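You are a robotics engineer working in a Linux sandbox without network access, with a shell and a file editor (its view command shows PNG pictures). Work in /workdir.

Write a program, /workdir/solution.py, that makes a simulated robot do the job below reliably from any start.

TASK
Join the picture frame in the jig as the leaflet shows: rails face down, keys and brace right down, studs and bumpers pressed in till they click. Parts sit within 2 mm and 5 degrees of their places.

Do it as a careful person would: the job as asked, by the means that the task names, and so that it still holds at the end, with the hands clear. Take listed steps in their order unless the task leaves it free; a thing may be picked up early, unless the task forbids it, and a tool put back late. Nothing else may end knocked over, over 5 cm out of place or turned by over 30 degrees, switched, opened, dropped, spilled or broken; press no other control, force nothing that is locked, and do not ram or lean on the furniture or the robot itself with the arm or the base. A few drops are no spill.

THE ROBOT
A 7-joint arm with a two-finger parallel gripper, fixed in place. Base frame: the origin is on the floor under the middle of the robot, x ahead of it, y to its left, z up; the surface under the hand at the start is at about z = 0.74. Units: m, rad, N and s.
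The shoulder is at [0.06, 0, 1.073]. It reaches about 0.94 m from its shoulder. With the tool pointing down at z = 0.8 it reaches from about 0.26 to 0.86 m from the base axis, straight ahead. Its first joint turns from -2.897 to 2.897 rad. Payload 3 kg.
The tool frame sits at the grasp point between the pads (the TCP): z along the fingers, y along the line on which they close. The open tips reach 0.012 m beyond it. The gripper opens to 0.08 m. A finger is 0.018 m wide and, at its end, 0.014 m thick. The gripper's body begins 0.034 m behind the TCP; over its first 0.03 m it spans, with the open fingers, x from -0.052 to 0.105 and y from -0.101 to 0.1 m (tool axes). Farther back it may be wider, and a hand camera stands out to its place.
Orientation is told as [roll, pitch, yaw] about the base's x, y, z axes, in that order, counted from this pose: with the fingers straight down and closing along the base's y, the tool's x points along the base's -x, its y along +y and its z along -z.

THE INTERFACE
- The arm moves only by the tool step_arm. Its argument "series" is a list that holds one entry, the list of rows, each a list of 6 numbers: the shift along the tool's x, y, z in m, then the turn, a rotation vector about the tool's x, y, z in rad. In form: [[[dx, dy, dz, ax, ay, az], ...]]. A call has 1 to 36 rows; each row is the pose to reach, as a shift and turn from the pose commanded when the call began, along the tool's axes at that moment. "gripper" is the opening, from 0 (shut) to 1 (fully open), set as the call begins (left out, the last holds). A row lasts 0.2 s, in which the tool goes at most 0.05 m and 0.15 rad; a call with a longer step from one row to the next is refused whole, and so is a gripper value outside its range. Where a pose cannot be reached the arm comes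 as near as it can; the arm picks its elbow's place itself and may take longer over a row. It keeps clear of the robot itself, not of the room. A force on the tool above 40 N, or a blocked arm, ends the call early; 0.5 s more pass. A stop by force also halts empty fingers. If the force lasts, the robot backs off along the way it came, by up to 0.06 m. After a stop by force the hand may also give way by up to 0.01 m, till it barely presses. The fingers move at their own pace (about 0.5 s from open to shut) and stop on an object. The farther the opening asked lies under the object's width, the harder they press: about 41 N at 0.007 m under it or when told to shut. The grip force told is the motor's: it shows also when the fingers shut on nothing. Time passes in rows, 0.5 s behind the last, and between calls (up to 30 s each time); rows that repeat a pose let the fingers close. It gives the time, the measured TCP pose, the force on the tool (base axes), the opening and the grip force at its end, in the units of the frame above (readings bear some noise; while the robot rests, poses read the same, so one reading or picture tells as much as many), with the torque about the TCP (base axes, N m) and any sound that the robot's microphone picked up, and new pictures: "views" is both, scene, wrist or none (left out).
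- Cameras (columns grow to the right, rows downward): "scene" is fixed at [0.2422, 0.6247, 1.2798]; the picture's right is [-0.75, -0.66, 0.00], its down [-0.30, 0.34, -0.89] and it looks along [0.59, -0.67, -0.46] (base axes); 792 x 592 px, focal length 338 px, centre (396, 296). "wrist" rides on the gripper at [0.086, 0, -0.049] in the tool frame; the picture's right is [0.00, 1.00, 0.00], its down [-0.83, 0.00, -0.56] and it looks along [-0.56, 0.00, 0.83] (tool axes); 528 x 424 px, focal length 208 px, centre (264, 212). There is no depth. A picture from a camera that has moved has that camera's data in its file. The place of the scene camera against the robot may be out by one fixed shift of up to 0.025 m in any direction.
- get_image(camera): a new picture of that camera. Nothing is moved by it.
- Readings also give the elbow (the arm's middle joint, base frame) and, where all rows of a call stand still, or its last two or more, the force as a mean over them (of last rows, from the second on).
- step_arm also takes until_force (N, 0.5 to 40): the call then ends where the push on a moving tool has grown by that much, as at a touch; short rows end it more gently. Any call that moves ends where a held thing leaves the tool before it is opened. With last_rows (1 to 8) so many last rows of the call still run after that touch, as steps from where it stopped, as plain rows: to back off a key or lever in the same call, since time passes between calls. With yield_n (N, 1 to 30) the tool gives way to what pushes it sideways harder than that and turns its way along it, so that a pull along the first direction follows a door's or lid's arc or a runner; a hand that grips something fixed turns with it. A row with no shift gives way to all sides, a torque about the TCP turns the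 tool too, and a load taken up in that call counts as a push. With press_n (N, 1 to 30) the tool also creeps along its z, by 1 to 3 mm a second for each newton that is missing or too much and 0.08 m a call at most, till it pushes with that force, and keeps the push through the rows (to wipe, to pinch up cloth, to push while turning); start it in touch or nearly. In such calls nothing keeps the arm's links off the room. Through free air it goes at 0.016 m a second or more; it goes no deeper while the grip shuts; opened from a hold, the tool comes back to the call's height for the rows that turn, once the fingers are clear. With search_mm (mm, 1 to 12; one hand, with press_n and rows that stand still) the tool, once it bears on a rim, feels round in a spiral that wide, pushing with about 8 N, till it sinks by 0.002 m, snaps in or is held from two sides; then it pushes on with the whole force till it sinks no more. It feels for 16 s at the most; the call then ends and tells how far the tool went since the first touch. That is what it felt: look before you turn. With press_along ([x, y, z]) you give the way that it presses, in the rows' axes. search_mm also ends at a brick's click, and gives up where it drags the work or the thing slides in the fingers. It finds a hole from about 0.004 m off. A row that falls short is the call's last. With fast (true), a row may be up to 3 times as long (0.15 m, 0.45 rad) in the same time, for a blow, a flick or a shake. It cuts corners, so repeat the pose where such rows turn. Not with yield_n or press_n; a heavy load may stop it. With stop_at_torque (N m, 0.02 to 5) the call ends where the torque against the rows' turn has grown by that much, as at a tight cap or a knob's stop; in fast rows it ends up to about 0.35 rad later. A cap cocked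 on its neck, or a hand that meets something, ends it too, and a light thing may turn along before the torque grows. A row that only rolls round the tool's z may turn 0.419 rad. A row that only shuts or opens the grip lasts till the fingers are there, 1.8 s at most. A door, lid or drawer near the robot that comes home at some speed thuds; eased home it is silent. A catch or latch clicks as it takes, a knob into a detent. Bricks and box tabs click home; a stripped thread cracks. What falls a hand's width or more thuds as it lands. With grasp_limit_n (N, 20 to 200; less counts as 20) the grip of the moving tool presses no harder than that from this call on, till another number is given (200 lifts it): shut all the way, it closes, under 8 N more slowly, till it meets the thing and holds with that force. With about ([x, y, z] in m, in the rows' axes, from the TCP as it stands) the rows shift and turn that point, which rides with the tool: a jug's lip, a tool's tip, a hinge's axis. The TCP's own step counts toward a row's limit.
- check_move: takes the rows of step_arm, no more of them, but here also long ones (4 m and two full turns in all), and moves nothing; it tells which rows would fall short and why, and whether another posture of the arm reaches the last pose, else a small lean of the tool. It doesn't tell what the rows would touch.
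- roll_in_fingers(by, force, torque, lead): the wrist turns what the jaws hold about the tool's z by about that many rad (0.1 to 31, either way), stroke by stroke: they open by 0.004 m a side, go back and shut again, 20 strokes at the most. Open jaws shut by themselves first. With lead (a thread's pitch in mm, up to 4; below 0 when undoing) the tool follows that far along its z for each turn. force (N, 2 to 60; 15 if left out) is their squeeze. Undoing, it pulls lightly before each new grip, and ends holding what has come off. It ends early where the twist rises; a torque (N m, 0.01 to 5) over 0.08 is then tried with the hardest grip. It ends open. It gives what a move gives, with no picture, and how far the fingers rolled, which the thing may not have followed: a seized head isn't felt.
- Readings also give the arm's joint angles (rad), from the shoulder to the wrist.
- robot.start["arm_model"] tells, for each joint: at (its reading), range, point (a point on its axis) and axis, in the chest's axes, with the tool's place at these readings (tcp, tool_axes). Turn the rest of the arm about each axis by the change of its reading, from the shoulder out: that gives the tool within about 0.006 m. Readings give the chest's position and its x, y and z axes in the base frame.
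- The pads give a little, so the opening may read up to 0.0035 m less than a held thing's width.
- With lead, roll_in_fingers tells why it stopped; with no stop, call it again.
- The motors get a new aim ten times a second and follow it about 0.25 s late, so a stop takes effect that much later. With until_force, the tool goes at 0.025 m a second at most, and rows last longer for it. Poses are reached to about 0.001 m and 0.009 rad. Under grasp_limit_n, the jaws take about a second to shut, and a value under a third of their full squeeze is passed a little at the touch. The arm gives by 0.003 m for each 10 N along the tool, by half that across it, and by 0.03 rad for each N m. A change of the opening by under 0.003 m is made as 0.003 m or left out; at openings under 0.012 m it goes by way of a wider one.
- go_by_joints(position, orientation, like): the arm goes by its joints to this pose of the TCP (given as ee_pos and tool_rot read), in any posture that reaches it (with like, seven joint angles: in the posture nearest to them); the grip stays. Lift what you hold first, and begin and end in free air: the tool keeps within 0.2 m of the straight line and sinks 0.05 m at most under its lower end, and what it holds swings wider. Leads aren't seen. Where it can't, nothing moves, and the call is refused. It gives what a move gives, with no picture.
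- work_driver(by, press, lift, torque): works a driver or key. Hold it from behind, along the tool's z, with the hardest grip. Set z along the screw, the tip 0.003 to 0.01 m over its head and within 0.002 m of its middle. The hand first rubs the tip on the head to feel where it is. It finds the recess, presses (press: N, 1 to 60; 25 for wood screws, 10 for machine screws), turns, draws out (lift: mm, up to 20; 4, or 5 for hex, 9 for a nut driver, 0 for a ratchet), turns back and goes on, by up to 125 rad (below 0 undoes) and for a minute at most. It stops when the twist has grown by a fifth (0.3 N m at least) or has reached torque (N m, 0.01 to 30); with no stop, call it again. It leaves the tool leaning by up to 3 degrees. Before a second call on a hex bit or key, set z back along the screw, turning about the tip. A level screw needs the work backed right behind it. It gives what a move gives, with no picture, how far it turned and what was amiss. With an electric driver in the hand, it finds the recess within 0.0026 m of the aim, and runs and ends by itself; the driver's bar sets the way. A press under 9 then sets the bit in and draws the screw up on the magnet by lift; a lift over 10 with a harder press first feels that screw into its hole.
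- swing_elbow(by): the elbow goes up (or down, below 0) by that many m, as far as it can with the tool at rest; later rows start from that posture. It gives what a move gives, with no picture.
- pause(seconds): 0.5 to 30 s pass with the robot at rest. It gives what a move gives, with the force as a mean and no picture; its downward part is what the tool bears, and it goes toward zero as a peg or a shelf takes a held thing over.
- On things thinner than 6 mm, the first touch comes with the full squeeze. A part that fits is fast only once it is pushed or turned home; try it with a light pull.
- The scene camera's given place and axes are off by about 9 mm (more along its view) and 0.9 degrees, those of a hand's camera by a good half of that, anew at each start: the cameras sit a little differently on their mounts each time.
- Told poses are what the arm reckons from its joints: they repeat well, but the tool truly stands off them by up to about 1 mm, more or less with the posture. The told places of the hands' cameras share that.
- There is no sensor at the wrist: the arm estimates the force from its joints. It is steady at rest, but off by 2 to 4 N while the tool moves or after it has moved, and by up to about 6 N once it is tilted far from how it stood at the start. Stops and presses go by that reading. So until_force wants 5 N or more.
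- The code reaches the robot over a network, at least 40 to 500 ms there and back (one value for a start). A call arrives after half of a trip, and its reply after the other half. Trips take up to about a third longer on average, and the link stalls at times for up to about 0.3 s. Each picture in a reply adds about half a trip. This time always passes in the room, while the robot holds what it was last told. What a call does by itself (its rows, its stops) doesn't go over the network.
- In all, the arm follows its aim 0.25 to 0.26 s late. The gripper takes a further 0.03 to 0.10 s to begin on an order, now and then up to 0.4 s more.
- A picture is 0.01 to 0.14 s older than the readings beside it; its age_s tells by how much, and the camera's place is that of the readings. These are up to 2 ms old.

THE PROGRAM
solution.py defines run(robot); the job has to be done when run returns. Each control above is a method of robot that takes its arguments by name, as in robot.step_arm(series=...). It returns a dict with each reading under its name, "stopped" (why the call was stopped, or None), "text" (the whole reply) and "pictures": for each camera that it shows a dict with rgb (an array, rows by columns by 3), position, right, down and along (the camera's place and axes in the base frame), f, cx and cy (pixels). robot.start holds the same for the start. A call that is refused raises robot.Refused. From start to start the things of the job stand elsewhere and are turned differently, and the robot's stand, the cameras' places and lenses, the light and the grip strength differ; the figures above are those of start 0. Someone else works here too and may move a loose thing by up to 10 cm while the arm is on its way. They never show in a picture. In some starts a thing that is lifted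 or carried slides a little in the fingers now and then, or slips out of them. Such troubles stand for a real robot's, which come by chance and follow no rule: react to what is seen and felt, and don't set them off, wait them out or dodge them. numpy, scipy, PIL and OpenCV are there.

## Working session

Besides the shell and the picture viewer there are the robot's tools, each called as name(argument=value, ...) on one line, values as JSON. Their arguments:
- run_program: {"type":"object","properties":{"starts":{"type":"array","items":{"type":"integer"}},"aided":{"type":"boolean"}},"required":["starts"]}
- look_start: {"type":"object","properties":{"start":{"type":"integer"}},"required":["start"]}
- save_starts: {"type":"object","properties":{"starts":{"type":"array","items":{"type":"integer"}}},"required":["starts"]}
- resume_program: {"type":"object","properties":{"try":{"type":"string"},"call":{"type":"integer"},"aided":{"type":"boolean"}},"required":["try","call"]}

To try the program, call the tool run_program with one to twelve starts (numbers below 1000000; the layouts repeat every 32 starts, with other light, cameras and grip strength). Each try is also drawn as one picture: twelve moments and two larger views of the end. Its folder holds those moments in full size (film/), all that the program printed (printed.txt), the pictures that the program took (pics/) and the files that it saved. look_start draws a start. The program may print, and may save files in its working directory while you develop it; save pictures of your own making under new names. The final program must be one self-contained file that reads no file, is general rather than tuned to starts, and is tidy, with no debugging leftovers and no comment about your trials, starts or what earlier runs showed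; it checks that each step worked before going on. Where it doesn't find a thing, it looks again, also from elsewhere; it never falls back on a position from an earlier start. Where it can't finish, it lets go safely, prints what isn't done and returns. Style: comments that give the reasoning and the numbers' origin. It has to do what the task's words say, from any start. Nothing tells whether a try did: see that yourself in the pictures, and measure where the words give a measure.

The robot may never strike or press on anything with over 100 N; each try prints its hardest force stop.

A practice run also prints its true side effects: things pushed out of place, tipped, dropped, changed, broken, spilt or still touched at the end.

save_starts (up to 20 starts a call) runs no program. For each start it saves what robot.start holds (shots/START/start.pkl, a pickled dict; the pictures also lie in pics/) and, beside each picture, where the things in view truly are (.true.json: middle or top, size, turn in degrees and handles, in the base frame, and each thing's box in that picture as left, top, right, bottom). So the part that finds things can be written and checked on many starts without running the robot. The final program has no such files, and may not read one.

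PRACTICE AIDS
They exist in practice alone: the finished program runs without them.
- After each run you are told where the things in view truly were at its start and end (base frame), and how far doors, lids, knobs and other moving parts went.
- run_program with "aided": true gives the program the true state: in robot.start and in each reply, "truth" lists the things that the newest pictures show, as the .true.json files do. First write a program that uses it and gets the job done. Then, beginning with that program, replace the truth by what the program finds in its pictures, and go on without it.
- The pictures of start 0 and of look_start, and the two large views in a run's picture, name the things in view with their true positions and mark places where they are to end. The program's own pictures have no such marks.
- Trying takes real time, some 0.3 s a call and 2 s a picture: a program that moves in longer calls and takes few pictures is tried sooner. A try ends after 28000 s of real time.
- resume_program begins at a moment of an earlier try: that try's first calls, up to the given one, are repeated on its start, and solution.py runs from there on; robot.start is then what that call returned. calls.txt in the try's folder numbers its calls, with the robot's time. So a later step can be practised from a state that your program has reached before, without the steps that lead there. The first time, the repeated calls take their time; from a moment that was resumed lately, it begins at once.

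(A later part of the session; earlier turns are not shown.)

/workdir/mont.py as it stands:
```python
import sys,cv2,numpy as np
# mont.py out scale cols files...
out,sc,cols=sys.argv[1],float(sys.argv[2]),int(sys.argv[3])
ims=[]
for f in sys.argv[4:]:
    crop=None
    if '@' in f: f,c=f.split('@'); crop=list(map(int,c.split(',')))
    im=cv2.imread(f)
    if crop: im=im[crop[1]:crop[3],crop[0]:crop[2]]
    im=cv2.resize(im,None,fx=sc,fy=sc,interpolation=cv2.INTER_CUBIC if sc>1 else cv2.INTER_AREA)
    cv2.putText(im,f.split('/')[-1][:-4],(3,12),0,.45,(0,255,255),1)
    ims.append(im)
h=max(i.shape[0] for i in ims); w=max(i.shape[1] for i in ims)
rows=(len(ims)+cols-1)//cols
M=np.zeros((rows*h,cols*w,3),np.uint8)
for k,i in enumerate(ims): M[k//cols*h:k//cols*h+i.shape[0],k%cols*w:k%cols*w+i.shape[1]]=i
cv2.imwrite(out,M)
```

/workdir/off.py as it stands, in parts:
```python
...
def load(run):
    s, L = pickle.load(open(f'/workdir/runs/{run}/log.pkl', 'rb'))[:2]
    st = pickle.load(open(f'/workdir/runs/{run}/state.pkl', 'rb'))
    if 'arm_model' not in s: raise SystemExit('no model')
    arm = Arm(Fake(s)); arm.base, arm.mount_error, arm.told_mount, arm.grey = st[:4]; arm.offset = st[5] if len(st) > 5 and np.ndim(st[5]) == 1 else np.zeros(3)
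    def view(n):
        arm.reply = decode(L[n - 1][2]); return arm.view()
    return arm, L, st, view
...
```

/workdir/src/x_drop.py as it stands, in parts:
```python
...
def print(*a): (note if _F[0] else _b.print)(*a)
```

run_program(starts=[164,165,166,167,168,169,170,171,172,173,174,175])

```text
start 164: the program ran to its end; ended at 821 s after 345 calls; force stops 1, the hardest at 40 N; side effects: none; picture: runs/040_start164/film.png
truly, at the start (base frame, m): bottom rail middle [0.25, 0.775, 0.759], turned 45.0 degrees; plain rail middle [0.303, 0.722, 0.759], turned 45.0 degrees; short rail middle [0.399, 0.705, 0.759], turned -126.0 degrees; short rail middle [0.706, 0.39, 0.759], turned 45.0 degrees; dovetail key middle [0.725, 0.138, 0.768], turned -45.0 degrees; dovetail key middle [0.76, 0.174, 0.768], turned -45.0 degrees; dovetail key middle [0.795, 0.209, 0.768], turned -45.0 degrees; dovetail key middle [0.831, 0.244, 0.768], turned -45.0 degrees; pine brace middle [0.86, 0.317, 0.756], turned 78.0 degrees; hanging stud middle [0.573, 0.281, 0.757], turned 79.0 degrees; rubber bumper middle [0.259, 0.552, 0.759], turned -69.0 degrees; hanging stud middle [0.697, 0.178, 0.757], turned 115.0 degrees; rubber bumper middle [0.343, 0.465, 0.759], turned 28.0 degrees; corner jig middle [0.52, 0.478, 0.759], turned -45.0 degrees; green work board middle [0.534, 0.492, 0.751], turned -45.0 degrees
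truly, at the end (base frame, m): bottom rail middle [0.471, 0.428, 0.771], turned -45.0 degrees; plain rail middle [0.631, 0.52, 0.778], turned 137.0 degrees; short rail middle [0.449, 0.547, 0.771], turned -135.0 degrees; short rail middle [0.59, 0.407, 0.771], turned 45.0 degrees; dovetail key middle [0.499, 0.596, 0.775], turned 0.0 degrees; dovetail key middle [0.638, 0.457, 0.775], turned -90.0 degrees; pine brace middle [0.584, 0.47, 0.776], turned -43.0 degrees; rubber bumper middle [0.259, 0.552, 0.759], turned -69.0 degrees; rubber bumper middle [0.343, 0.465, 0.759], turned 28.0 degrees; joining leaflet middle [0.724, 0.682, 0.873], turned -45.0 degrees; corner jig middle [0.52, 0.477, 0.759], turned -45.0 degrees; green work board middle [0.534, 0.492, 0.751], turned -45.0 degrees
Trying again: the brace did not find its way in.
Trying again: the part slipped out of the fingers.
Trying again: the plain rail is not to be made out in the jig.
Trying again: the key is no longer in its place.
Trying again: what looked like a key is a stud.
Trying again: the key is no longer in its place.
Trying again: the key is not where it was.
Trying again: the plain rail is not to be made out in the jig.
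Trying again: the brace is not where it was.
Trying again: the plain rail is not to be made out in the jig.
Trying again: the plain rail is not to be made out in the jig.
Trying again: the plain rail is not to be made out in the jig.
Trying again: there is no room or reach for taking the brace.
Trying again: the plain rail is not to be made out in the jig.
Trying again: the plain rail is not to be made out in the jig.
Trying again: the plain rail is not to be made out in the jig.
Trying again: the plain rail is not to be made out in the jig.
Trying again: the plain rail is not to be made out in the jig.
Giving up: the brace would not go in.  Not done: brace, stud, stud, bumper, bumper

start 165: the program ran to its end; ended at 728 s after 300 calls; force stops 0; side effects: none; picture: runs/040_start165/film.png
truly, at the start (base frame, m): bottom rail middle [0.226, 0.779, 0.759], turned 22.0 degrees; plain rail middle [0.303, 0.722, 0.759], turned 45.0 degrees; short rail middle [0.384, 0.697, 0.759], turned 45.0 degrees; short rail middle [0.706, 0.39, 0.759], turned 45.0 degrees; dovetail key middle [0.725, 0.138, 0.768], turned -45.0 degrees; dovetail key middle [0.76, 0.174, 0.768], turned -45.0 degrees; dovetail key middle [0.795, 0.209, 0.768], turned -45.0 degrees; dovetail key middle [0.831, 0.244, 0.768], turned -45.0 degrees; pine brace middle [0.779, 0.319, 0.756], turned 76.0 degrees; hanging stud middle [0.583, 0.236, 0.757], turned -107.0 degrees; hanging stud middle [0.629, 0.2, 0.757], turned -147.0 degrees; corner jig middle [0.52, 0.478, 0.759], turned -45.0 degrees; green work board middle [0.534, 0.492, 0.751], turned -45.0 degrees
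truly, at the end (base frame, m): bottom rail middle [0.471, 0.429, 0.771], turned -45.0 degrees; plain rail middle [0.569, 0.527, 0.771], turned 135.0 degrees; short rail middle [0.45, 0.548, 0.771], turned -135.0 degrees; short rail middle [0.59, 0.408, 0.771], turned 45.0 degrees; dovetail key middle [0.541, 0.359, 0.775], turned 2.0 degrees; dovetail key middle [0.401, 0.499, 0.775], turned -90.0 degrees; dovetail key middle [0.499, 0.597, 0.775], turned 0.0 degrees; dovetail key middle [0.639, 0.457, 0.775], turned -91.0 degrees; pine brace middle [0.52, 0.478, 0.775], turned 135.0 degrees; hanging stud middle [0.448, 0.55, 0.786], turned 129.0 degrees; rubber bumper middle [0.513, 0.383, 0.784], turned -144.0 degrees; hanging stud middle [0.592, 0.406, 0.786], turned -37.0 degrees; rubber bumper middle [0.426, 0.471, 0.784], turned 93.0 degrees; corner jig middle [0.52, 0.478, 0.759], turned -45.0 degrees; green work board middle [0.534, 0.492, 0.751], turned -45.0 degrees; joining leaflet middle [0.724, 0.682, 0.873], turned -45.0 degrees

start 166: the program ran to its end; ended at 736 s after 301 calls; force stops 0; side effects: none; picture: runs/040_start166/film.png
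truly, at the start (base frame, m): bottom rail middle [0.635, 0.416, 0.759], turned 141.0 degrees; plain rail middle [0.625, 0.296, 0.759], turned 0.0 degrees; short rail middle [0.665, 0.221, 0.759], turned 0.0 degrees; short rail middle [0.698, -0.198, 0.759], turned 0.0 degrees; dovetail key middle [0.51, -0.415, 0.768], turned -90.0 degrees; dovetail key middle [0.56, -0.415, 0.768], turned -90.0 degrees; dovetail key middle [0.61, -0.415, 0.768], turned -90.0 degrees; dovetail key middle [0.66, -0.415, 0.768], turned -90.0 degrees; pine brace middle [0.756, -0.318, 0.756], turned 57.0 degrees; hanging stud middle [0.482, -0.233, 0.757], turned 168.0 degrees; rubber bumper middle [0.429, 0.229, 0.75], turned 24.0 degrees; hanging stud middle [0.531, -0.327, 0.757], turned 46.0 degrees; rubber bumper middle [0.515, 0.185, 0.764], turned -90.0 degrees; corner jig middle [0.605, -0.03, 0.759], turned -90.0 degrees; green work board middle [0.625, -0.03, 0.751], turned -90.0 degrees
truly, at the end (base frame, m): bottom rail middle [0.536, -0.031, 0.771], turned -90.0 degrees; plain rail middle [0.675, -0.031, 0.771], turned 90.0 degrees; short rail middle [0.605, 0.068, 0.771], turned 180.0 degrees; short rail middle [0.605, -0.129, 0.771], turned 0.0 degrees; dovetail key middle [0.536, -0.13, 0.775], turned -43.0 degrees; dovetail key middle [0.536, 0.069, 0.775], turned -136.0 degrees; dovetail key middle [0.675, 0.068, 0.775], turned -45.0 degrees; dovetail key middle [0.674, -0.13, 0.775], turned -138.0 degrees; pine brace middle [0.605, -0.031, 0.775], turned -90.0 degrees; hanging stud middle [0.605, 0.071, 0.786], turned -9.0 degrees; rubber bumper middle [0.534, -0.093, 0.784], turned -22.0 degrees; hanging stud middle [0.605, -0.132, 0.786], turned -111.0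 degrees; rubber bumper middle [0.534, 0.031, 0.784], turned -120.0 degrees; corner jig middle [0.605, -0.03, 0.759], turned -90.0 degrees; green work board middle [0.625, -0.03, 0.751], turned -90.0 degrees; joining leaflet middle [0.895, -0.03, 0.873], turned -90.0 degrees

start 167: the program ran to its end; ended at 633 s after 318 calls; force stops 0; side effects: none; picture: runs/040_start167/film.png
truly, at the start (base frame, m): bottom rail middle [0.25, 0.775, 0.759], turned 45.0 degrees; plain rail middle [0.303, 0.722, 0.759], turned 45.0 degrees; short rail middle [0.396, 0.691, 0.759], turned -105.0 degrees; short rail middle [0.706, 0.39, 0.759], turned 45.0 degrees; dovetail key middle [0.725, 0.138, 0.768], turned -45.0 degrees; dovetail key middle [0.76, 0.174, 0.768], turned -45.0 degrees; dovetail key middle [0.795, 0.209, 0.768], turned -45.0 degrees; dovetail key middle [0.831, 0.244, 0.768], turned -45.0 degrees; pine brace middle [0.771, 0.326, 0.756], turned -45.0 degrees; hanging stud middle [0.556, 0.206, 0.752], turned -145.0 degrees; rubber bumper middle [0.232, 0.574, 0.759], turned 25.0 degrees; hanging stud middle [0.582, 0.161, 0.748], turned -172.0 degrees; rubber bumper middle [0.336, 0.472, 0.759], turned 19.0 degrees
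truly, at the end (base frame, m): bottom rail middle [0.471, 0.428, 0.771], turned -45.0 degrees; plain rail middle [0.568, 0.526, 0.771], turned 135.0 degrees; short rail middle [0.449, 0.546, 0.771], turned -135.0 degrees; short rail middle [0.59, 0.407, 0.771], turned 45.0 degrees; dovetail key middle [0.401, 0.497, 0.775], turned -91.0 degrees; dovetail key middle [0.541, 0.358, 0.775], turned 2.0 degrees; dovetail key middle [0.498, 0.596, 0.775], turned 1.0 degrees; dovetail key middle [0.638, 0.456, 0.775], turned -92.0 degrees; pine brace middle [0.519, 0.477, 0.775], turned -45.0 degrees; hanging stud middle [0.447, 0.548, 0.786], turned 163.0 degrees; rubber bumper middle [0.513, 0.382, 0.784], turned 25.0 degrees; hanging stud middle [0.592, 0.405, 0.786], turned -54.0 degrees; rubber bumper middle [0.425, 0.469, 0.784], turned 18.0 degrees; corner jig middle [0.519, 0.477, 0.759], turned -45.0 degrees; green work board middle [0.534, 0.492, 0.751], turned -45.0 degrees; joining leaflet middle [0.724, 0.682, 0.873], turned -45.0 degrees
Trying again: the part slipped out of the fingers.

start 168: the program ran to its end; ended at 669 s after 312 calls; force stops 0; side effects: none; picture: runs/040_start168/film.png
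truly, at the start (base frame, m): bottom rail middle [0.25, 0.775, 0.759], turned 45.0 degrees; plain rail middle [0.303, 0.722, 0.759], turned 45.0 degrees; short rail middle [0.385, 0.697, 0.759], turned 45.0 degrees; short rail middle [0.706, 0.39, 0.759], turned 45.0 degrees; dovetail key middle [0.725, 0.138, 0.768], turned -45.0 degrees; dovetail key middle [0.76, 0.173, 0.768], turned -45.0 degrees; dovetail key middle [0.795, 0.209, 0.768], turned -45.0 degrees; dovetail key middle [0.831, 0.244, 0.768], turned -45.0 degrees; pine brace middle [0.795, 0.305, 0.756], turned -45.0 degrees; hanging stud middle [0.527, 0.198, 0.748], turned -4.0 degrees; rubber bumper middle [0.269, 0.601, 0.764], turned -45.0 degrees; hanging stud middle [0.67, 0.14, 0.757], turned 41.0 degrees; rubber bumper middle [0.296, 0.527, 0.759], turned -87.0 degrees
truly, at the end (base frame, m): bottom rail middle [0.471, 0.429, 0.771], turned -45.0 degrees; plain rail middle [0.569, 0.526, 0.771], turned 135.0 degrees; short rail middle [0.45, 0.547, 0.771], turned -135.0 degrees; short rail middle [0.59, 0.407, 0.771], turned 45.0 degrees; dovetail key middle [0.401, 0.499, 0.775], turned -90.0 degrees; dovetail key middle [0.541, 0.359, 0.775], turned -2.0 degrees; dovetail key middle [0.499, 0.596, 0.775], turned 2.0 degrees; dovetail key middle [0.639, 0.456, 0.775], turned -92.0 degrees; pine brace middle [0.52, 0.477, 0.775], turned -45.0 degrees; hanging stud middle [0.448, 0.549, 0.786], turned 145.0 degrees; rubber bumper middle [0.513, 0.383, 0.784], turned -75.0 degrees; hanging stud middle [0.592, 0.405, 0.786], turned -54.0 degrees; rubber bumper middle [0.425, 0.471, 0.784], turned -102.0 degrees; corner jig middle [0.52, 0.477, 0.759], turned -45.0 degrees; green work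 board middle [0.534, 0.491, 0.751], turned -45.0 degrees; joining leaflet middle [0.725, 0.682, 0.873], turned -45.0 degrees
Trying again: the plain rail is not where it was.

start 169: the program ran to its end; ended at 614 s after 313 calls; force stops 0; side effects: none; picture: runs/040_start169/film.png
truly, at the start (base frame, m): bottom rail middle [0.285, 0.74, 0.759], turned 45.0 degrees; plain rail middle [0.312, 0.666, 0.759], turned 51.0 degrees; short rail middle [0.422, 0.643, 0.759], turned -120.0 degrees; short rail middle [0.742, 0.355, 0.759], turned 45.0 degrees; dovetail key middle [0.76, 0.103, 0.768], turned -45.0 degrees; dovetail key middle [0.795, 0.138, 0.768], turned -45.0 degrees; dovetail key middle [0.831, 0.174, 0.768], turned -45.0 degrees; dovetail key middle [0.866, 0.209, 0.768], turned -45.0 degrees; pine brace middle [0.822, 0.286, 0.756], turned -1.0 degrees; hanging stud middle [0.6, 0.133, 0.748], turned -130.0 degrees; rubber bumper middle [0.22, 0.534, 0.75], turned -116.0 degrees; hanging stud middle [0.707, 0.177, 0.757], turned 69.0 degrees; rubber bumper middle [0.302, 0.482, 0.75], turned 180.0 degrees
truly, at the end (base frame, m): bottom rail middle [0.507, 0.393, 0.771], turned -45.0 degrees; plain rail middle [0.604, 0.491, 0.771], turned 135.0 degrees; short rail middle [0.486, 0.512, 0.771], turned -135.0 degrees; short rail middle [0.625, 0.372, 0.771], turned 45.0 degrees; dovetail key middle [0.534, 0.561, 0.775], turned 1.0 degrees; dovetail key middle [0.674, 0.421, 0.775], turned -93.0 degrees; pine brace middle [0.556, 0.442, 0.775], turned 135.0 degrees; rubber bumper middle [0.548, 0.348, 0.784], turned -146.0 degrees; hanging stud middle [0.627, 0.37, 0.786], turned -42.0 degrees; green work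 board middle [0.569, 0.456, 0.751], turned -45.0 degrees; corner jig middle [0.555, 0.442, 0.759], turned -45.0 degrees; joining leaflet middle [0.76, 0.647, 0.873], turned -45.0 degrees
Trying again: the brace is not where it was.

start 170: the program ran to its end; ended at 642 s after 296 calls; force stops 0; side effects: none; picture: runs/040_start170/film.png
truly, at the start (base frame, m): bottom rail middle [0.675, 0.321, 0.759], turned 0.0 degrees; plain rail middle [0.675, 0.246, 0.759], turned 0.0 degrees; short rail middle [0.715, 0.171, 0.759], turned 0.0 degrees; short rail middle [0.725, -0.274, 0.759], turned 0.0 degrees; dovetail key middle [0.56, -0.465, 0.768], turned -90.0 degrees; dovetail key middle [0.61, -0.465, 0.768], turned -90.0 degrees; dovetail key middle [0.66, -0.465, 0.768], turned -90.0 degrees; dovetail key middle [0.71, -0.465, 0.768], turned -90.0 degrees; pine brace middle [0.763, -0.414, 0.756], turned -179.0 degrees; hanging stud middle [0.519, -0.321, 0.757], turned 48.0 degrees; rubber bumper middle [0.565, 0.185, 0.764], turned -90.0 degrees; hanging stud middle [0.569, -0.391, 0.757], turned -101.0 degrees; rubber bumper middle [0.485, 0.153, 0.75], turned 135.0 degrees
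truly, at the end (base frame, m): bottom rail middle [0.586, -0.081, 0.771], turned -90.0 degrees; plain rail middle [0.725, -0.081, 0.771], turned 90.0 degrees; short rail middle [0.655, 0.018, 0.771], turned 180.0 degrees; short rail middle [0.656, -0.179, 0.771], turned 0.0 degrees; dovetail key middle [0.725, 0.018, 0.775], turned -45.0 degrees; dovetail key middle [0.725, -0.179, 0.775], turned 45.0 degrees; pine brace middle [0.655, -0.08, 0.775], turned 90.0 degrees; joining leaflet middle [0.948, -0.078, 0.873], turned -89.0 degrees; green work board middle [0.675, -0.08, 0.751], turned -90.0 degrees; corner jig middle [0.655, -0.08, 0.759], turned -90.0 degrees

start 171: the program ran to its end; ended at 620 s after 313 calls; force stops 0; side effects: none; picture: runs/040_start171/film.png
truly, at the start (base frame, m): bottom rail middle [0.677, 0.403, 0.759], turned -168.0 degrees; plain rail middle [0.675, 0.296, 0.759], turned 0.0 degrees; short rail middle [0.703, 0.202, 0.759], turned 169.0 degrees; short rail middle [0.725, -0.224, 0.759], turned 0.0 degrees; dovetail key middle [0.56, -0.415, 0.768], turned -90.0 degrees; dovetail key middle [0.61, -0.415, 0.768], turned -90.0 degrees; dovetail key middle [0.66, -0.415, 0.768], turned -90.0 degrees; dovetail key middle [0.71, -0.415, 0.768], turned -90.0 degrees; pine brace middle [0.725, -0.315, 0.756], turned -90.0 degrees; hanging stud middle [0.48, -0.191, 0.748], turned -163.0 degrees; rubber bumper middle [0.565, 0.235, 0.764], turned -90.0 degrees; hanging stud middle [0.53, -0.283, 0.757], turned 177.0 degrees; rubber bumper middle [0.53, 0.176, 0.758], turned -86.0 degrees; corner jig middle [0.655, -0.03, 0.759], turned -90.0 degrees; green work board middle [0.675, -0.03, 0.751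], turned -90.0 degrees
truly, at the end (base frame, m): bottom rail middle [0.587, -0.03, 0.771], turned -90.0 degrees; plain rail middle [0.725, -0.03, 0.771], turned 90.0 degrees; short rail middle [0.656, 0.069, 0.771], turned 180.0 degrees; short rail middle [0.656, -0.129, 0.771], turned 0.0 degrees; dovetail key middle [0.587, 0.069, 0.775], turned -133.0 degrees; dovetail key middle [0.587, -0.129, 0.775], turned -43.0 degrees; dovetail key middle [0.725, 0.069, 0.775], turned -44.0 degrees; dovetail key middle [0.725, -0.129, 0.775], turned -135.0 degrees; pine brace middle [0.656, -0.03, 0.775], turned -90.0 degrees; hanging stud middle [0.656, 0.072, 0.786], turned 50.0 degrees; rubber bumper middle [0.584, -0.092, 0.784], turned -135.0 degrees; hanging stud middle [0.656, -0.132, 0.786], turned -79.0 degrees; rubber bumper middle [0.584, 0.032, 0.784], turned 146.0 degrees; corner jig middle [0.655, -0.03, 0.759], turned -90.0 degrees; green work board middle [0.675, -0.03, 0.751], turned -90.0 degrees; joining leaflet middle [0.949, -0.028, 0.873], turned -90.0 degrees
Trying again: the key is not where it was.

start 172: the program ran to its end; ended at 711 s after 332 calls; force stops 0; side effects: none; picture: runs/040_start172/film.png
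truly, at the start (base frame, m): bottom rail middle [0.625, 0.421, 0.759], turned 0.0 degrees; plain rail middle [0.625, 0.346, 0.759], turned 0.0 degrees; short rail middle [0.665, 0.271, 0.759], turned 0.0 degrees; short rail middle [0.675, -0.174, 0.759], turned 0.0 degrees; dovetail key middle [0.51, -0.365, 0.768], turned -90.0 degrees; dovetail key middle [0.56, -0.365, 0.768], turned -90.0 degrees; dovetail key middle [0.61, -0.365, 0.768], turned -90.0 degrees; dovetail key middle [0.66, -0.365, 0.768], turned -90.0 degrees; pine brace middle [0.675, -0.265, 0.756], turned -90.0 degrees; hanging stud middle [0.406, -0.161, 0.748], turned 170.0 degrees; rubber bumper middle [0.45, 0.209, 0.75], turned -93.0 degrees; hanging stud middle [0.445, -0.29, 0.752], turned 145.0 degrees; rubber bumper middle [0.428, 0.147, 0.75], turned 7.0 degrees; corner jig middle [0.605, 0.02, 0.759], turned -90.0 degrees; green work board middle [0.625, 0.02, 0.751], turned -90.0 degrees
truly, at the end (base frame, m): bottom rail middle [0.536, 0.02, 0.771], turned -90.0 degrees; plain rail middle [0.675, 0.02, 0.771], turned 90.0 degrees; short rail middle [0.605, 0.119, 0.771], turned 180.0 degrees; short rail middle [0.605, -0.079, 0.771], turned 0.0 degrees; dovetail key middle [0.537, 0.119, 0.775], turned -135.0 degrees; dovetail key middle [0.536, -0.079, 0.775], turned -45.0 degrees; dovetail key middle [0.675, 0.119, 0.775], turned -45.0 degrees; dovetail key middle [0.674, -0.079, 0.775], turned -135.0 degrees; pine brace middle [0.605, 0.02, 0.775], turned -90.0 degrees; hanging stud middle [0.605, 0.121, 0.786], turned -57.0 degrees; rubber bumper middle [0.534, 0.082, 0.784], turned -108.0 degrees; hanging stud middle [0.605, -0.081, 0.786], turned -61.0 degrees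; rubber bumper middle [0.534, -0.042, 0.784], turned -13.0 degrees; corner jig middle [0.605, 0.02, 0.759], turned -90.0 degrees; green work board middle [0.625, 0.02, 0.751], turned -90.0 degrees; joining leaflet middle [0.895, 0.02, 0.873], turned -90.0 degrees
Trying again: the key is not where it was.

start 173: the program ran to its end; ended at 609 s after 284 calls; force stops 0; side effects: none; picture: runs/040_start173/film.png
truly, at the start (base frame, m): bottom rail middle [0.625, 0.421, 0.759], turned 0.0 degrees; plain rail middle [0.625, 0.346, 0.759], turned 0.0 degrees; short rail middle [0.665, 0.271, 0.759], turned 0.0 degrees; short rail middle [0.699, -0.177, 0.759], turned 12.0 degrees; dovetail key middle [0.51, -0.365, 0.768], turned -90.0 degrees; dovetail key middle [0.56, -0.365, 0.768], turned -90.0 degrees; dovetail key middle [0.61, -0.365, 0.768], turned -90.0 degrees; dovetail key middle [0.66, -0.365, 0.768], turned -90.0 degrees; pine brace middle [0.77, -0.315, 0.756], turned -57.0 degrees; hanging stud middle [0.515, -0.19, 0.766], turned -90.0 degrees; rubber bumper middle [0.532, 0.195, 0.759], turned 82.0 degrees; hanging stud middle [0.515, -0.24, 0.766], turned -90.0 degrees; rubber bumper middle [0.473, 0.13, 0.759], turned 106.0 degrees; corner jig middle [0.605, 0.02, 0.759], turned -90.0 degrees; green work board middle [0.625, 0.02, 0.751], turned -90.0 degrees
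truly, at the end (base frame, m): bottom rail middle [0.537, 0.02, 0.771], turned -90.0 degrees; plain rail middle [0.675, 0.02, 0.771], turned 90.0 degrees; short rail middle [0.606, 0.119, 0.771], turned 180.0 degrees; short rail middle [0.606, -0.079, 0.771], turned 0.0 degrees; dovetail key middle [0.537, 0.119, 0.775], turned -136.0 degrees; dovetail key middle [0.537, -0.079, 0.775], turned -46.0 degrees; dovetail key middle [0.675, 0.119, 0.775], turned -45.0 degrees; dovetail key middle [0.675, -0.079, 0.775], turned -132.0 degrees; pine brace middle [0.606, 0.02, 0.775], turned -90.0 degrees; hanging stud middle [0.606, 0.122, 0.786], turned -60.0 degrees; rubber bumper middle [0.535, -0.042, 0.784], turned 8.0 degrees; hanging stud middle [0.606, -0.082, 0.786], turned -61.0 degrees; rubber bumper middle [0.534, 0.082, 0.784], turned 122.0 degrees; corner jig middle [0.605, 0.02, 0.759], turned -90.0 degrees; green work board middle [0.625, 0.02, 0.751], turned -90.0 degrees; joining leaflet middle [0.899, 0.062, 0.873], turned -91.0 degrees
Trying again: the key is not where it was.

start 174: the program ran to its end; ended at 591 s after 292 calls; force stops 0; side effects: none; picture: runs/040_start174/film.png
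truly, at the start (base frame, m): bottom rail middle [0.621, 0.29, 0.759], turned -165.0 degrees; plain rail middle [0.625, 0.196, 0.759], turned 0.0 degrees; short rail middle [0.665, 0.121, 0.759], turned 0.0 degrees; short rail middle [0.675, -0.324, 0.759], turned 0.0 degrees; dovetail key middle [0.51, -0.515, 0.768], turned -90.0 degrees; dovetail key middle [0.56, -0.515, 0.768], turned -90.0 degrees; dovetail key middle [0.61, -0.515, 0.768], turned -90.0 degrees; dovetail key middle [0.66, -0.515, 0.768], turned -90.0 degrees; pine brace middle [0.714, -0.425, 0.756], turned 77.0 degrees; hanging stud middle [0.482, -0.338, 0.757], turned 157.0 degrees; rubber bumper middle [0.416, 0.126, 0.75], turned -25.0 degrees; hanging stud middle [0.442, -0.436, 0.748], turned -83.0 degrees; rubber bumper middle [0.421, 0.047, 0.75], turned 27.0 degrees; corner jig middle [0.605, -0.13, 0.759], turned -90.0 degrees; green work board middle [0.625, -0.13, 0.751], turned -90.0 degrees
truly, at the end (base frame, m): bottom rail middle [0.536, -0.13, 0.771], turned -90.0 degrees; plain rail middle [0.675, -0.13, 0.771], turned 90.0 degrees; short rail middle [0.605, -0.031, 0.771], turned -180.0 degrees; short rail middle [0.605, -0.229, 0.771], turned 0.0 degrees; dovetail key middle [0.536, -0.229, 0.775], turned -47.0 degrees; dovetail key middle [0.536, -0.031, 0.775], turned -136.0 degrees; dovetail key middle [0.674, -0.031, 0.775], turned -42.0 degrees; dovetail key middle [0.674, -0.229, 0.775], turned -134.0 degrees; pine brace middle [0.605, -0.13, 0.775], turned 90.0 degrees; hanging stud middle [0.605, -0.028, 0.786], turned 67.0 degrees; rubber bumper middle [0.534, -0.192, 0.784], turned -55.0 degrees; hanging stud middle [0.605, -0.232, 0.786], turned -109.0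 degrees; rubber bumper middle [0.534, -0.068, 0.784], turned 13.0 degrees; corner jig middle [0.605, -0.13, 0.759], turned -90.0 degrees; green work board middle [0.625, -0.13, 0.751], turned -90.0 degrees; joining leaflet middle [0.895, -0.13, 0.873], turned -90.0 degrees

start 175: the program ran to its end; ended at 663 s after 295 calls; force stops 0; side effects: none; picture: runs/040_start175/film.png
truly, at the start (base frame, m): bottom rail middle [0.68, 0.391, 0.759], turned 170.0 degrees; plain rail middle [0.675, 0.296, 0.759], turned 0.0 degrees; short rail middle [0.714, 0.227, 0.759], turned -170.0 degrees; short rail middle [0.725, -0.224, 0.759], turned 0.0 degrees; dovetail key middle [0.56, -0.415, 0.768], turned -90.0 degrees; dovetail key middle [0.61, -0.415, 0.768], turned -90.0 degrees; dovetail key middle [0.66, -0.415, 0.768], turned -90.0 degrees; dovetail key middle [0.71, -0.415, 0.768], turned -90.0 degrees; pine brace middle [0.823, -0.309, 0.756], turned 133.0 degrees; hanging stud middle [0.565, -0.24, 0.766], turned -90.0 degrees; rubber bumper middle [0.523, 0.186, 0.759], turned 31.0 degrees; hanging stud middle [0.542, -0.316, 0.757], turned -173.0 degrees; rubber bumper middle [0.573, 0.128, 0.759], turned -168.0 degrees; corner jig middle [0.655, -0.03, 0.759], turned -90.0 degrees; green work board middle [0.675, -0.03, 0.751], turned -90.0 degrees
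truly, at the end (base frame, m): bottom rail middle [0.586, -0.031, 0.771], turned -90.0 degrees; plain rail middle [0.725, -0.031, 0.771], turned 90.0 degrees; short rail middle [0.655, 0.068, 0.771], turned 180.0 degrees; short rail middle [0.655, -0.129, 0.771], turned 0.0 degrees; dovetail key middle [0.586, 0.069, 0.775], turned -135.0 degrees; dovetail key middle [0.586, -0.13, 0.775], turned -43.0 degrees; dovetail key middle [0.724, 0.068, 0.775], turned -42.0 degrees; dovetail key middle [0.724, -0.13, 0.775], turned -138.0 degrees; pine brace middle [0.655, -0.031, 0.775], turned -90.0 degrees; hanging stud middle [0.655, 0.071, 0.786], turned -47.0 degrees; rubber bumper middle [0.583, -0.093, 0.784], turned 16.0 degrees; hanging stud middle [0.655, -0.132, 0.786], turned -52.0 degrees; rubber bumper middle [0.583, 0.031, 0.784], turned 133.0 degrees; corner jig middle [0.655, -0.03, 0.759], turned -90.0 degrees; green work board middle [0.675, -0.03, 0.751], turned -90.0 degrees; joining leaflet middle [0.945, -0.03, 0.873], turned -90.0 degrees
```

View /workdir/runs/040_start164/film.png

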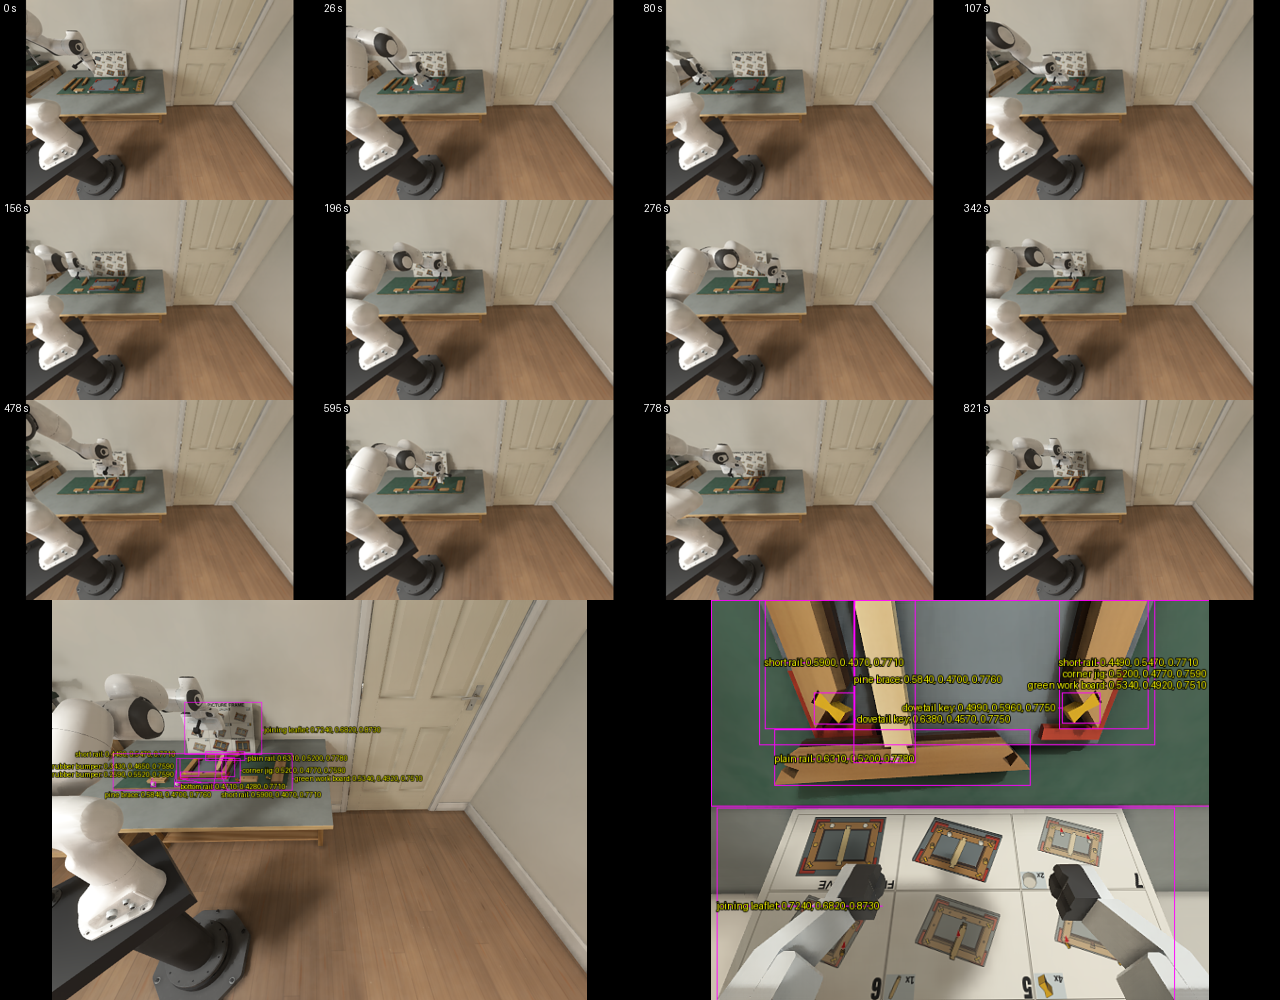

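```bash
cd /workdir && cat /tmp/mont.py; ls runs/040_start164; wc -l runs/040_start164/calls.txt; cut -c1-220 runs/040_start164/calls.txt | sed -n 165,260p
```

```text
import cv2, sys, numpy as np
run=sys.argv[1]; ims=[]
for c in sys.argv[2:]:
    im=cv2.imread(f'/workdir/runs/{run}/pics/{int(c):03d}_wrist.png')
    cv2.putText(im,c,(3,16),0,0.6,(255,255,0),2); ims.append(im)
while len(ims)%3: ims.append(np.zeros_like(ims[0]))
cv2.imwrite('/tmp/m.png',np.vstack([np.hstack(ims[i:i+3]) for i in range(0,len(ims),3)]))
calls.txt
film
film.png
pics
printed.txt
solution.py
345 runs/040_start164/calls.txt
165 370.9 s step_arm
166 372.1 s step_arm
167 374.3 s step_arm
168 376.0 s step_arm
169 377.4 s step_arm
170 379.6 s step_arm
171 383.9 s step_arm
172 385.9 s step_arm
173 387.5 s step_arm
174 389.8 s step_arm
175 392.0 s step_arm
176 395.2 s step_arm
177 398.7 s step_arm
178 400.4 s step_arm
179 401.6 s step_arm
180 403.4 s step_arm
181 405.1 s step_arm
182 406.9 s step_arm
183 412.7 s step_arm
184 415.7 s step_arm
185 416.9 s step_arm
186 418.2 s step_arm
187 419.6 s step_arm
188 420.8 s step_arm
189 422.0 s step_arm
190 423.1 s step_arm
191 425.2 s step_arm
192 428.3 s step_arm
193 430.5 s step_arm
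194 432.7 s step_arm
195 434.9 s step_arm
196 440.7 s step_arm
197 442.5 s step_arm
198 444.2 s step_arm
199 450.1 s step_arm
200 452.2 s step_arm
201 454.7 s step_arm
202 457.0 s step_arm
203 459.2 s step_arm
204 461.3 s step_arm
205 463.5 s step_arm
206 465.0 s step_arm
207 470.0 s step_arm
208 471.3 s step_arm
209 473.7 s step_arm
210 475.8 s step_arm
211 478.1 s step_arm
212 481.9 s step_arm
213 484.2 s step_arm
214 486.1 s step_arm
215 496.4 s step_arm
216 500.1 s step_arm
217 502.4 s step_arm
218 506.4 s step_arm
219 510.5 s step_arm
220 512.8 s step_arm
221 517.7 s step_arm
222 520.9 s step_arm
223 527.5 s step_arm
224 529.3 s step_arm
225 532.4 s step_arm
226 535.2 s step_arm
227 536.7 s step_arm
228 538.1 s step_arm
229 540.0 s go_by_joints
230 541.4 s step_arm
231 543.5 s step_arm
232 546.1 s step_arm
233 548.2 s step_arm
234 550.0 s step_arm
235 553.8 s step_arm
236 557.8 s step_arm
237 559.3 s step_arm
238 563.3 s step_arm
239 565.4 s step_arm
240 567.2 s step_arm
241 568.4 s step_arm
242 570.5 s step_arm
243 572.3 s step_arm
244 574.3 s step_arm
245 576.4 s step_arm
246 581.6 s step_arm
247 584.0 s step_arm
248 585.8 s step_arm
249 587.1 s step_arm
250 588.1 s step_arm
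251 590.0 s step_arm
252 592.1 s step_arm
253 593.9 s step_arm
254 595.1 s step_arm
255 597.3 s step_arm
256 599.1 s step_arm
257 600.8 s step_arm
258 606.2 s step_arm
259 607.6 s step_arm
260 609.2 s step_arm
```

```bash
cd /workdir && ls runs/040_start164/pics | grep wrist.png | tr '\n' ' ' | sed 's/_wrist.png//g'; echo; cat runs/040_start164/printed.txt | head -5; python3 - <<'E'
import json,glob
for f in sorted(glob.glob('/workdir/runs/040_start164/pics/*_wrist.json'))[60:125]:
    d=json.load(open(f)); print(f[-14:-11], [round(x,3) for x in d['position']], d.get('time_s'), end=' | ')
print(d.keys())
E
```

```text
000 001 002 004 005 007 008 010 011 013 018 020 021 022 024 025 029 030 037 038 052 053 054 061 062 075 076 077 083 085 097 098 099 105 106 118 119 120 126 127 139 140 141 147 148 162 163 165 170 171 186 187 188 193 194 209 210 211 212 213 219 221 232 235 236 237 238 240 241 242 243 244 245 246 248 249 250 252 253 254 255 256 257 258 260 261 262 263 264 272 273 274 275 276 277 278 279 280 281 287 288 294 295 301 302 312 313 320 321 322 323 335 336 337 338 343 344 358 359 360 361 363 365 366 367 368 369 370 371 372 373 374 375 376 380 381 382 383 384 385 386 387 388 389 390 391 392 393 
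Trying again: the brace did not find its way in.
Trying again: the part slipped out of the fingers.
Trying again: the plain rail is not to be made out in the jig.
Trying again: the key is no longer in its place.
Trying again: what looked like a key is a stud.
219 [0.743, 0.34, 0.791] None | 221 [0.604, 0.56, 0.823] None | 232 [0.604, 0.559, 0.816] None | 235 [0.483, 0.408, 1.025] None | 236 [0.55, 0.434, 1.024] None | 237 [0.461, 0.424, 0.871] None | 238 [0.544, 0.506, 0.87] None | 240 [0.45, 0.413, 1.003] None | 241 [0.423, 0.463, 0.937] None | 242 [0.5, 0.385, 0.935] None | 243 [0.609, 0.436, 0.886] None | 244 [0.578, 0.399, 1.025] None | 245 [0.588, 0.387, 1.024] None | 246 [0.68, 0.183, 0.868] None | 248 [0.671, 0.256, 1.024] None | 249 [0.621, 0.158, 1.023] None | 250 [0.472, 0.151, 1.023] None | 252 [0.19, 0.434, 1.026] None | 253 [0.181, 0.61, 1.025] None | 254 [0.261, 0.635, 1.025] None | 255 [0.486, 0.448, 1.024] None | 256 [0.727, 0.102, 1.023] None | 257 [0.65, -0.025, 1.024] None | 258 [0.281, 0.243, 1.023] None | 260 [-0.01, 0.631, 1.025] None | 261 [0.128, 0.675, 1.024] None | 262 [0.611, 0.355, 1.024] None | 263 [0.391, 0.567, 1.024] None | 264 [0.487, 0.55, 0.88] None | 272 [0.423, 0.462, 0.936] None | 273 [0.5, 0.384, 0.936] None | 274 [0.47, 0.57, 0.886] None | 275 [0.436, 0.536, 1.024] None | 276 [0.466, 0.513, 1.024] None | 277 [0.627, 0.425, 0.873] None | 278 [0.598, 0.373, 1.024] None | 279 [0.607, 0.363, 1.024] None | 280 [0.618, 0.437, 0.894] None | 281 [0.577, 0.439, 0.881] None | 287 [0.578, 0.438, 0.864] None | 288 [0.615, 0.454, 0.872] None | 294 [0.689, 0.345, 0.862] None | 295 [0.742, 0.296, 0.849] None | 301 [0.741, 0.297, 0.831] None | 302 [0.615, 0.452, 0.871] None | 312 [0.609, 0.435, 0.886] None | 313 [0.483, 0.533, 0.874] None | 320 [0.439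, 0.489, 1.024] None | 321 [0.49, 0.493, 1.024] None | 322 [0.474, 0.536, 0.875] None | 323 [0.406, 0.542, 0.86] None | 335 [0.422, 0.463, 0.936] None | 336 [0.5, 0.384, 0.935] None | 337 [0.37, 0.591, 0.861] None | 338 [0.424, 0.542, 0.848] None | 343 [0.425, 0.543, 0.831] None | 344 [0.487, 0.572, 0.871] None | 358 [0.471, 0.57, 0.886] None | 359 [0.462, 0.423, 0.871] None | 360 [0.543, 0.506, 0.871] None | 361 [0.051, 0.3, 0.919] None | 363 [0.001, 0.312, 1.025] None | 365 [0.084, 0.356, 1.025] None | 366 [0.461, 0.423, 0.871] None | 367 [0.542, 0.506, 0.871] None | dict_keys(['position', 'right', 'down', 'along', 'f', 'cx', 'cy', 'age_s'])
```

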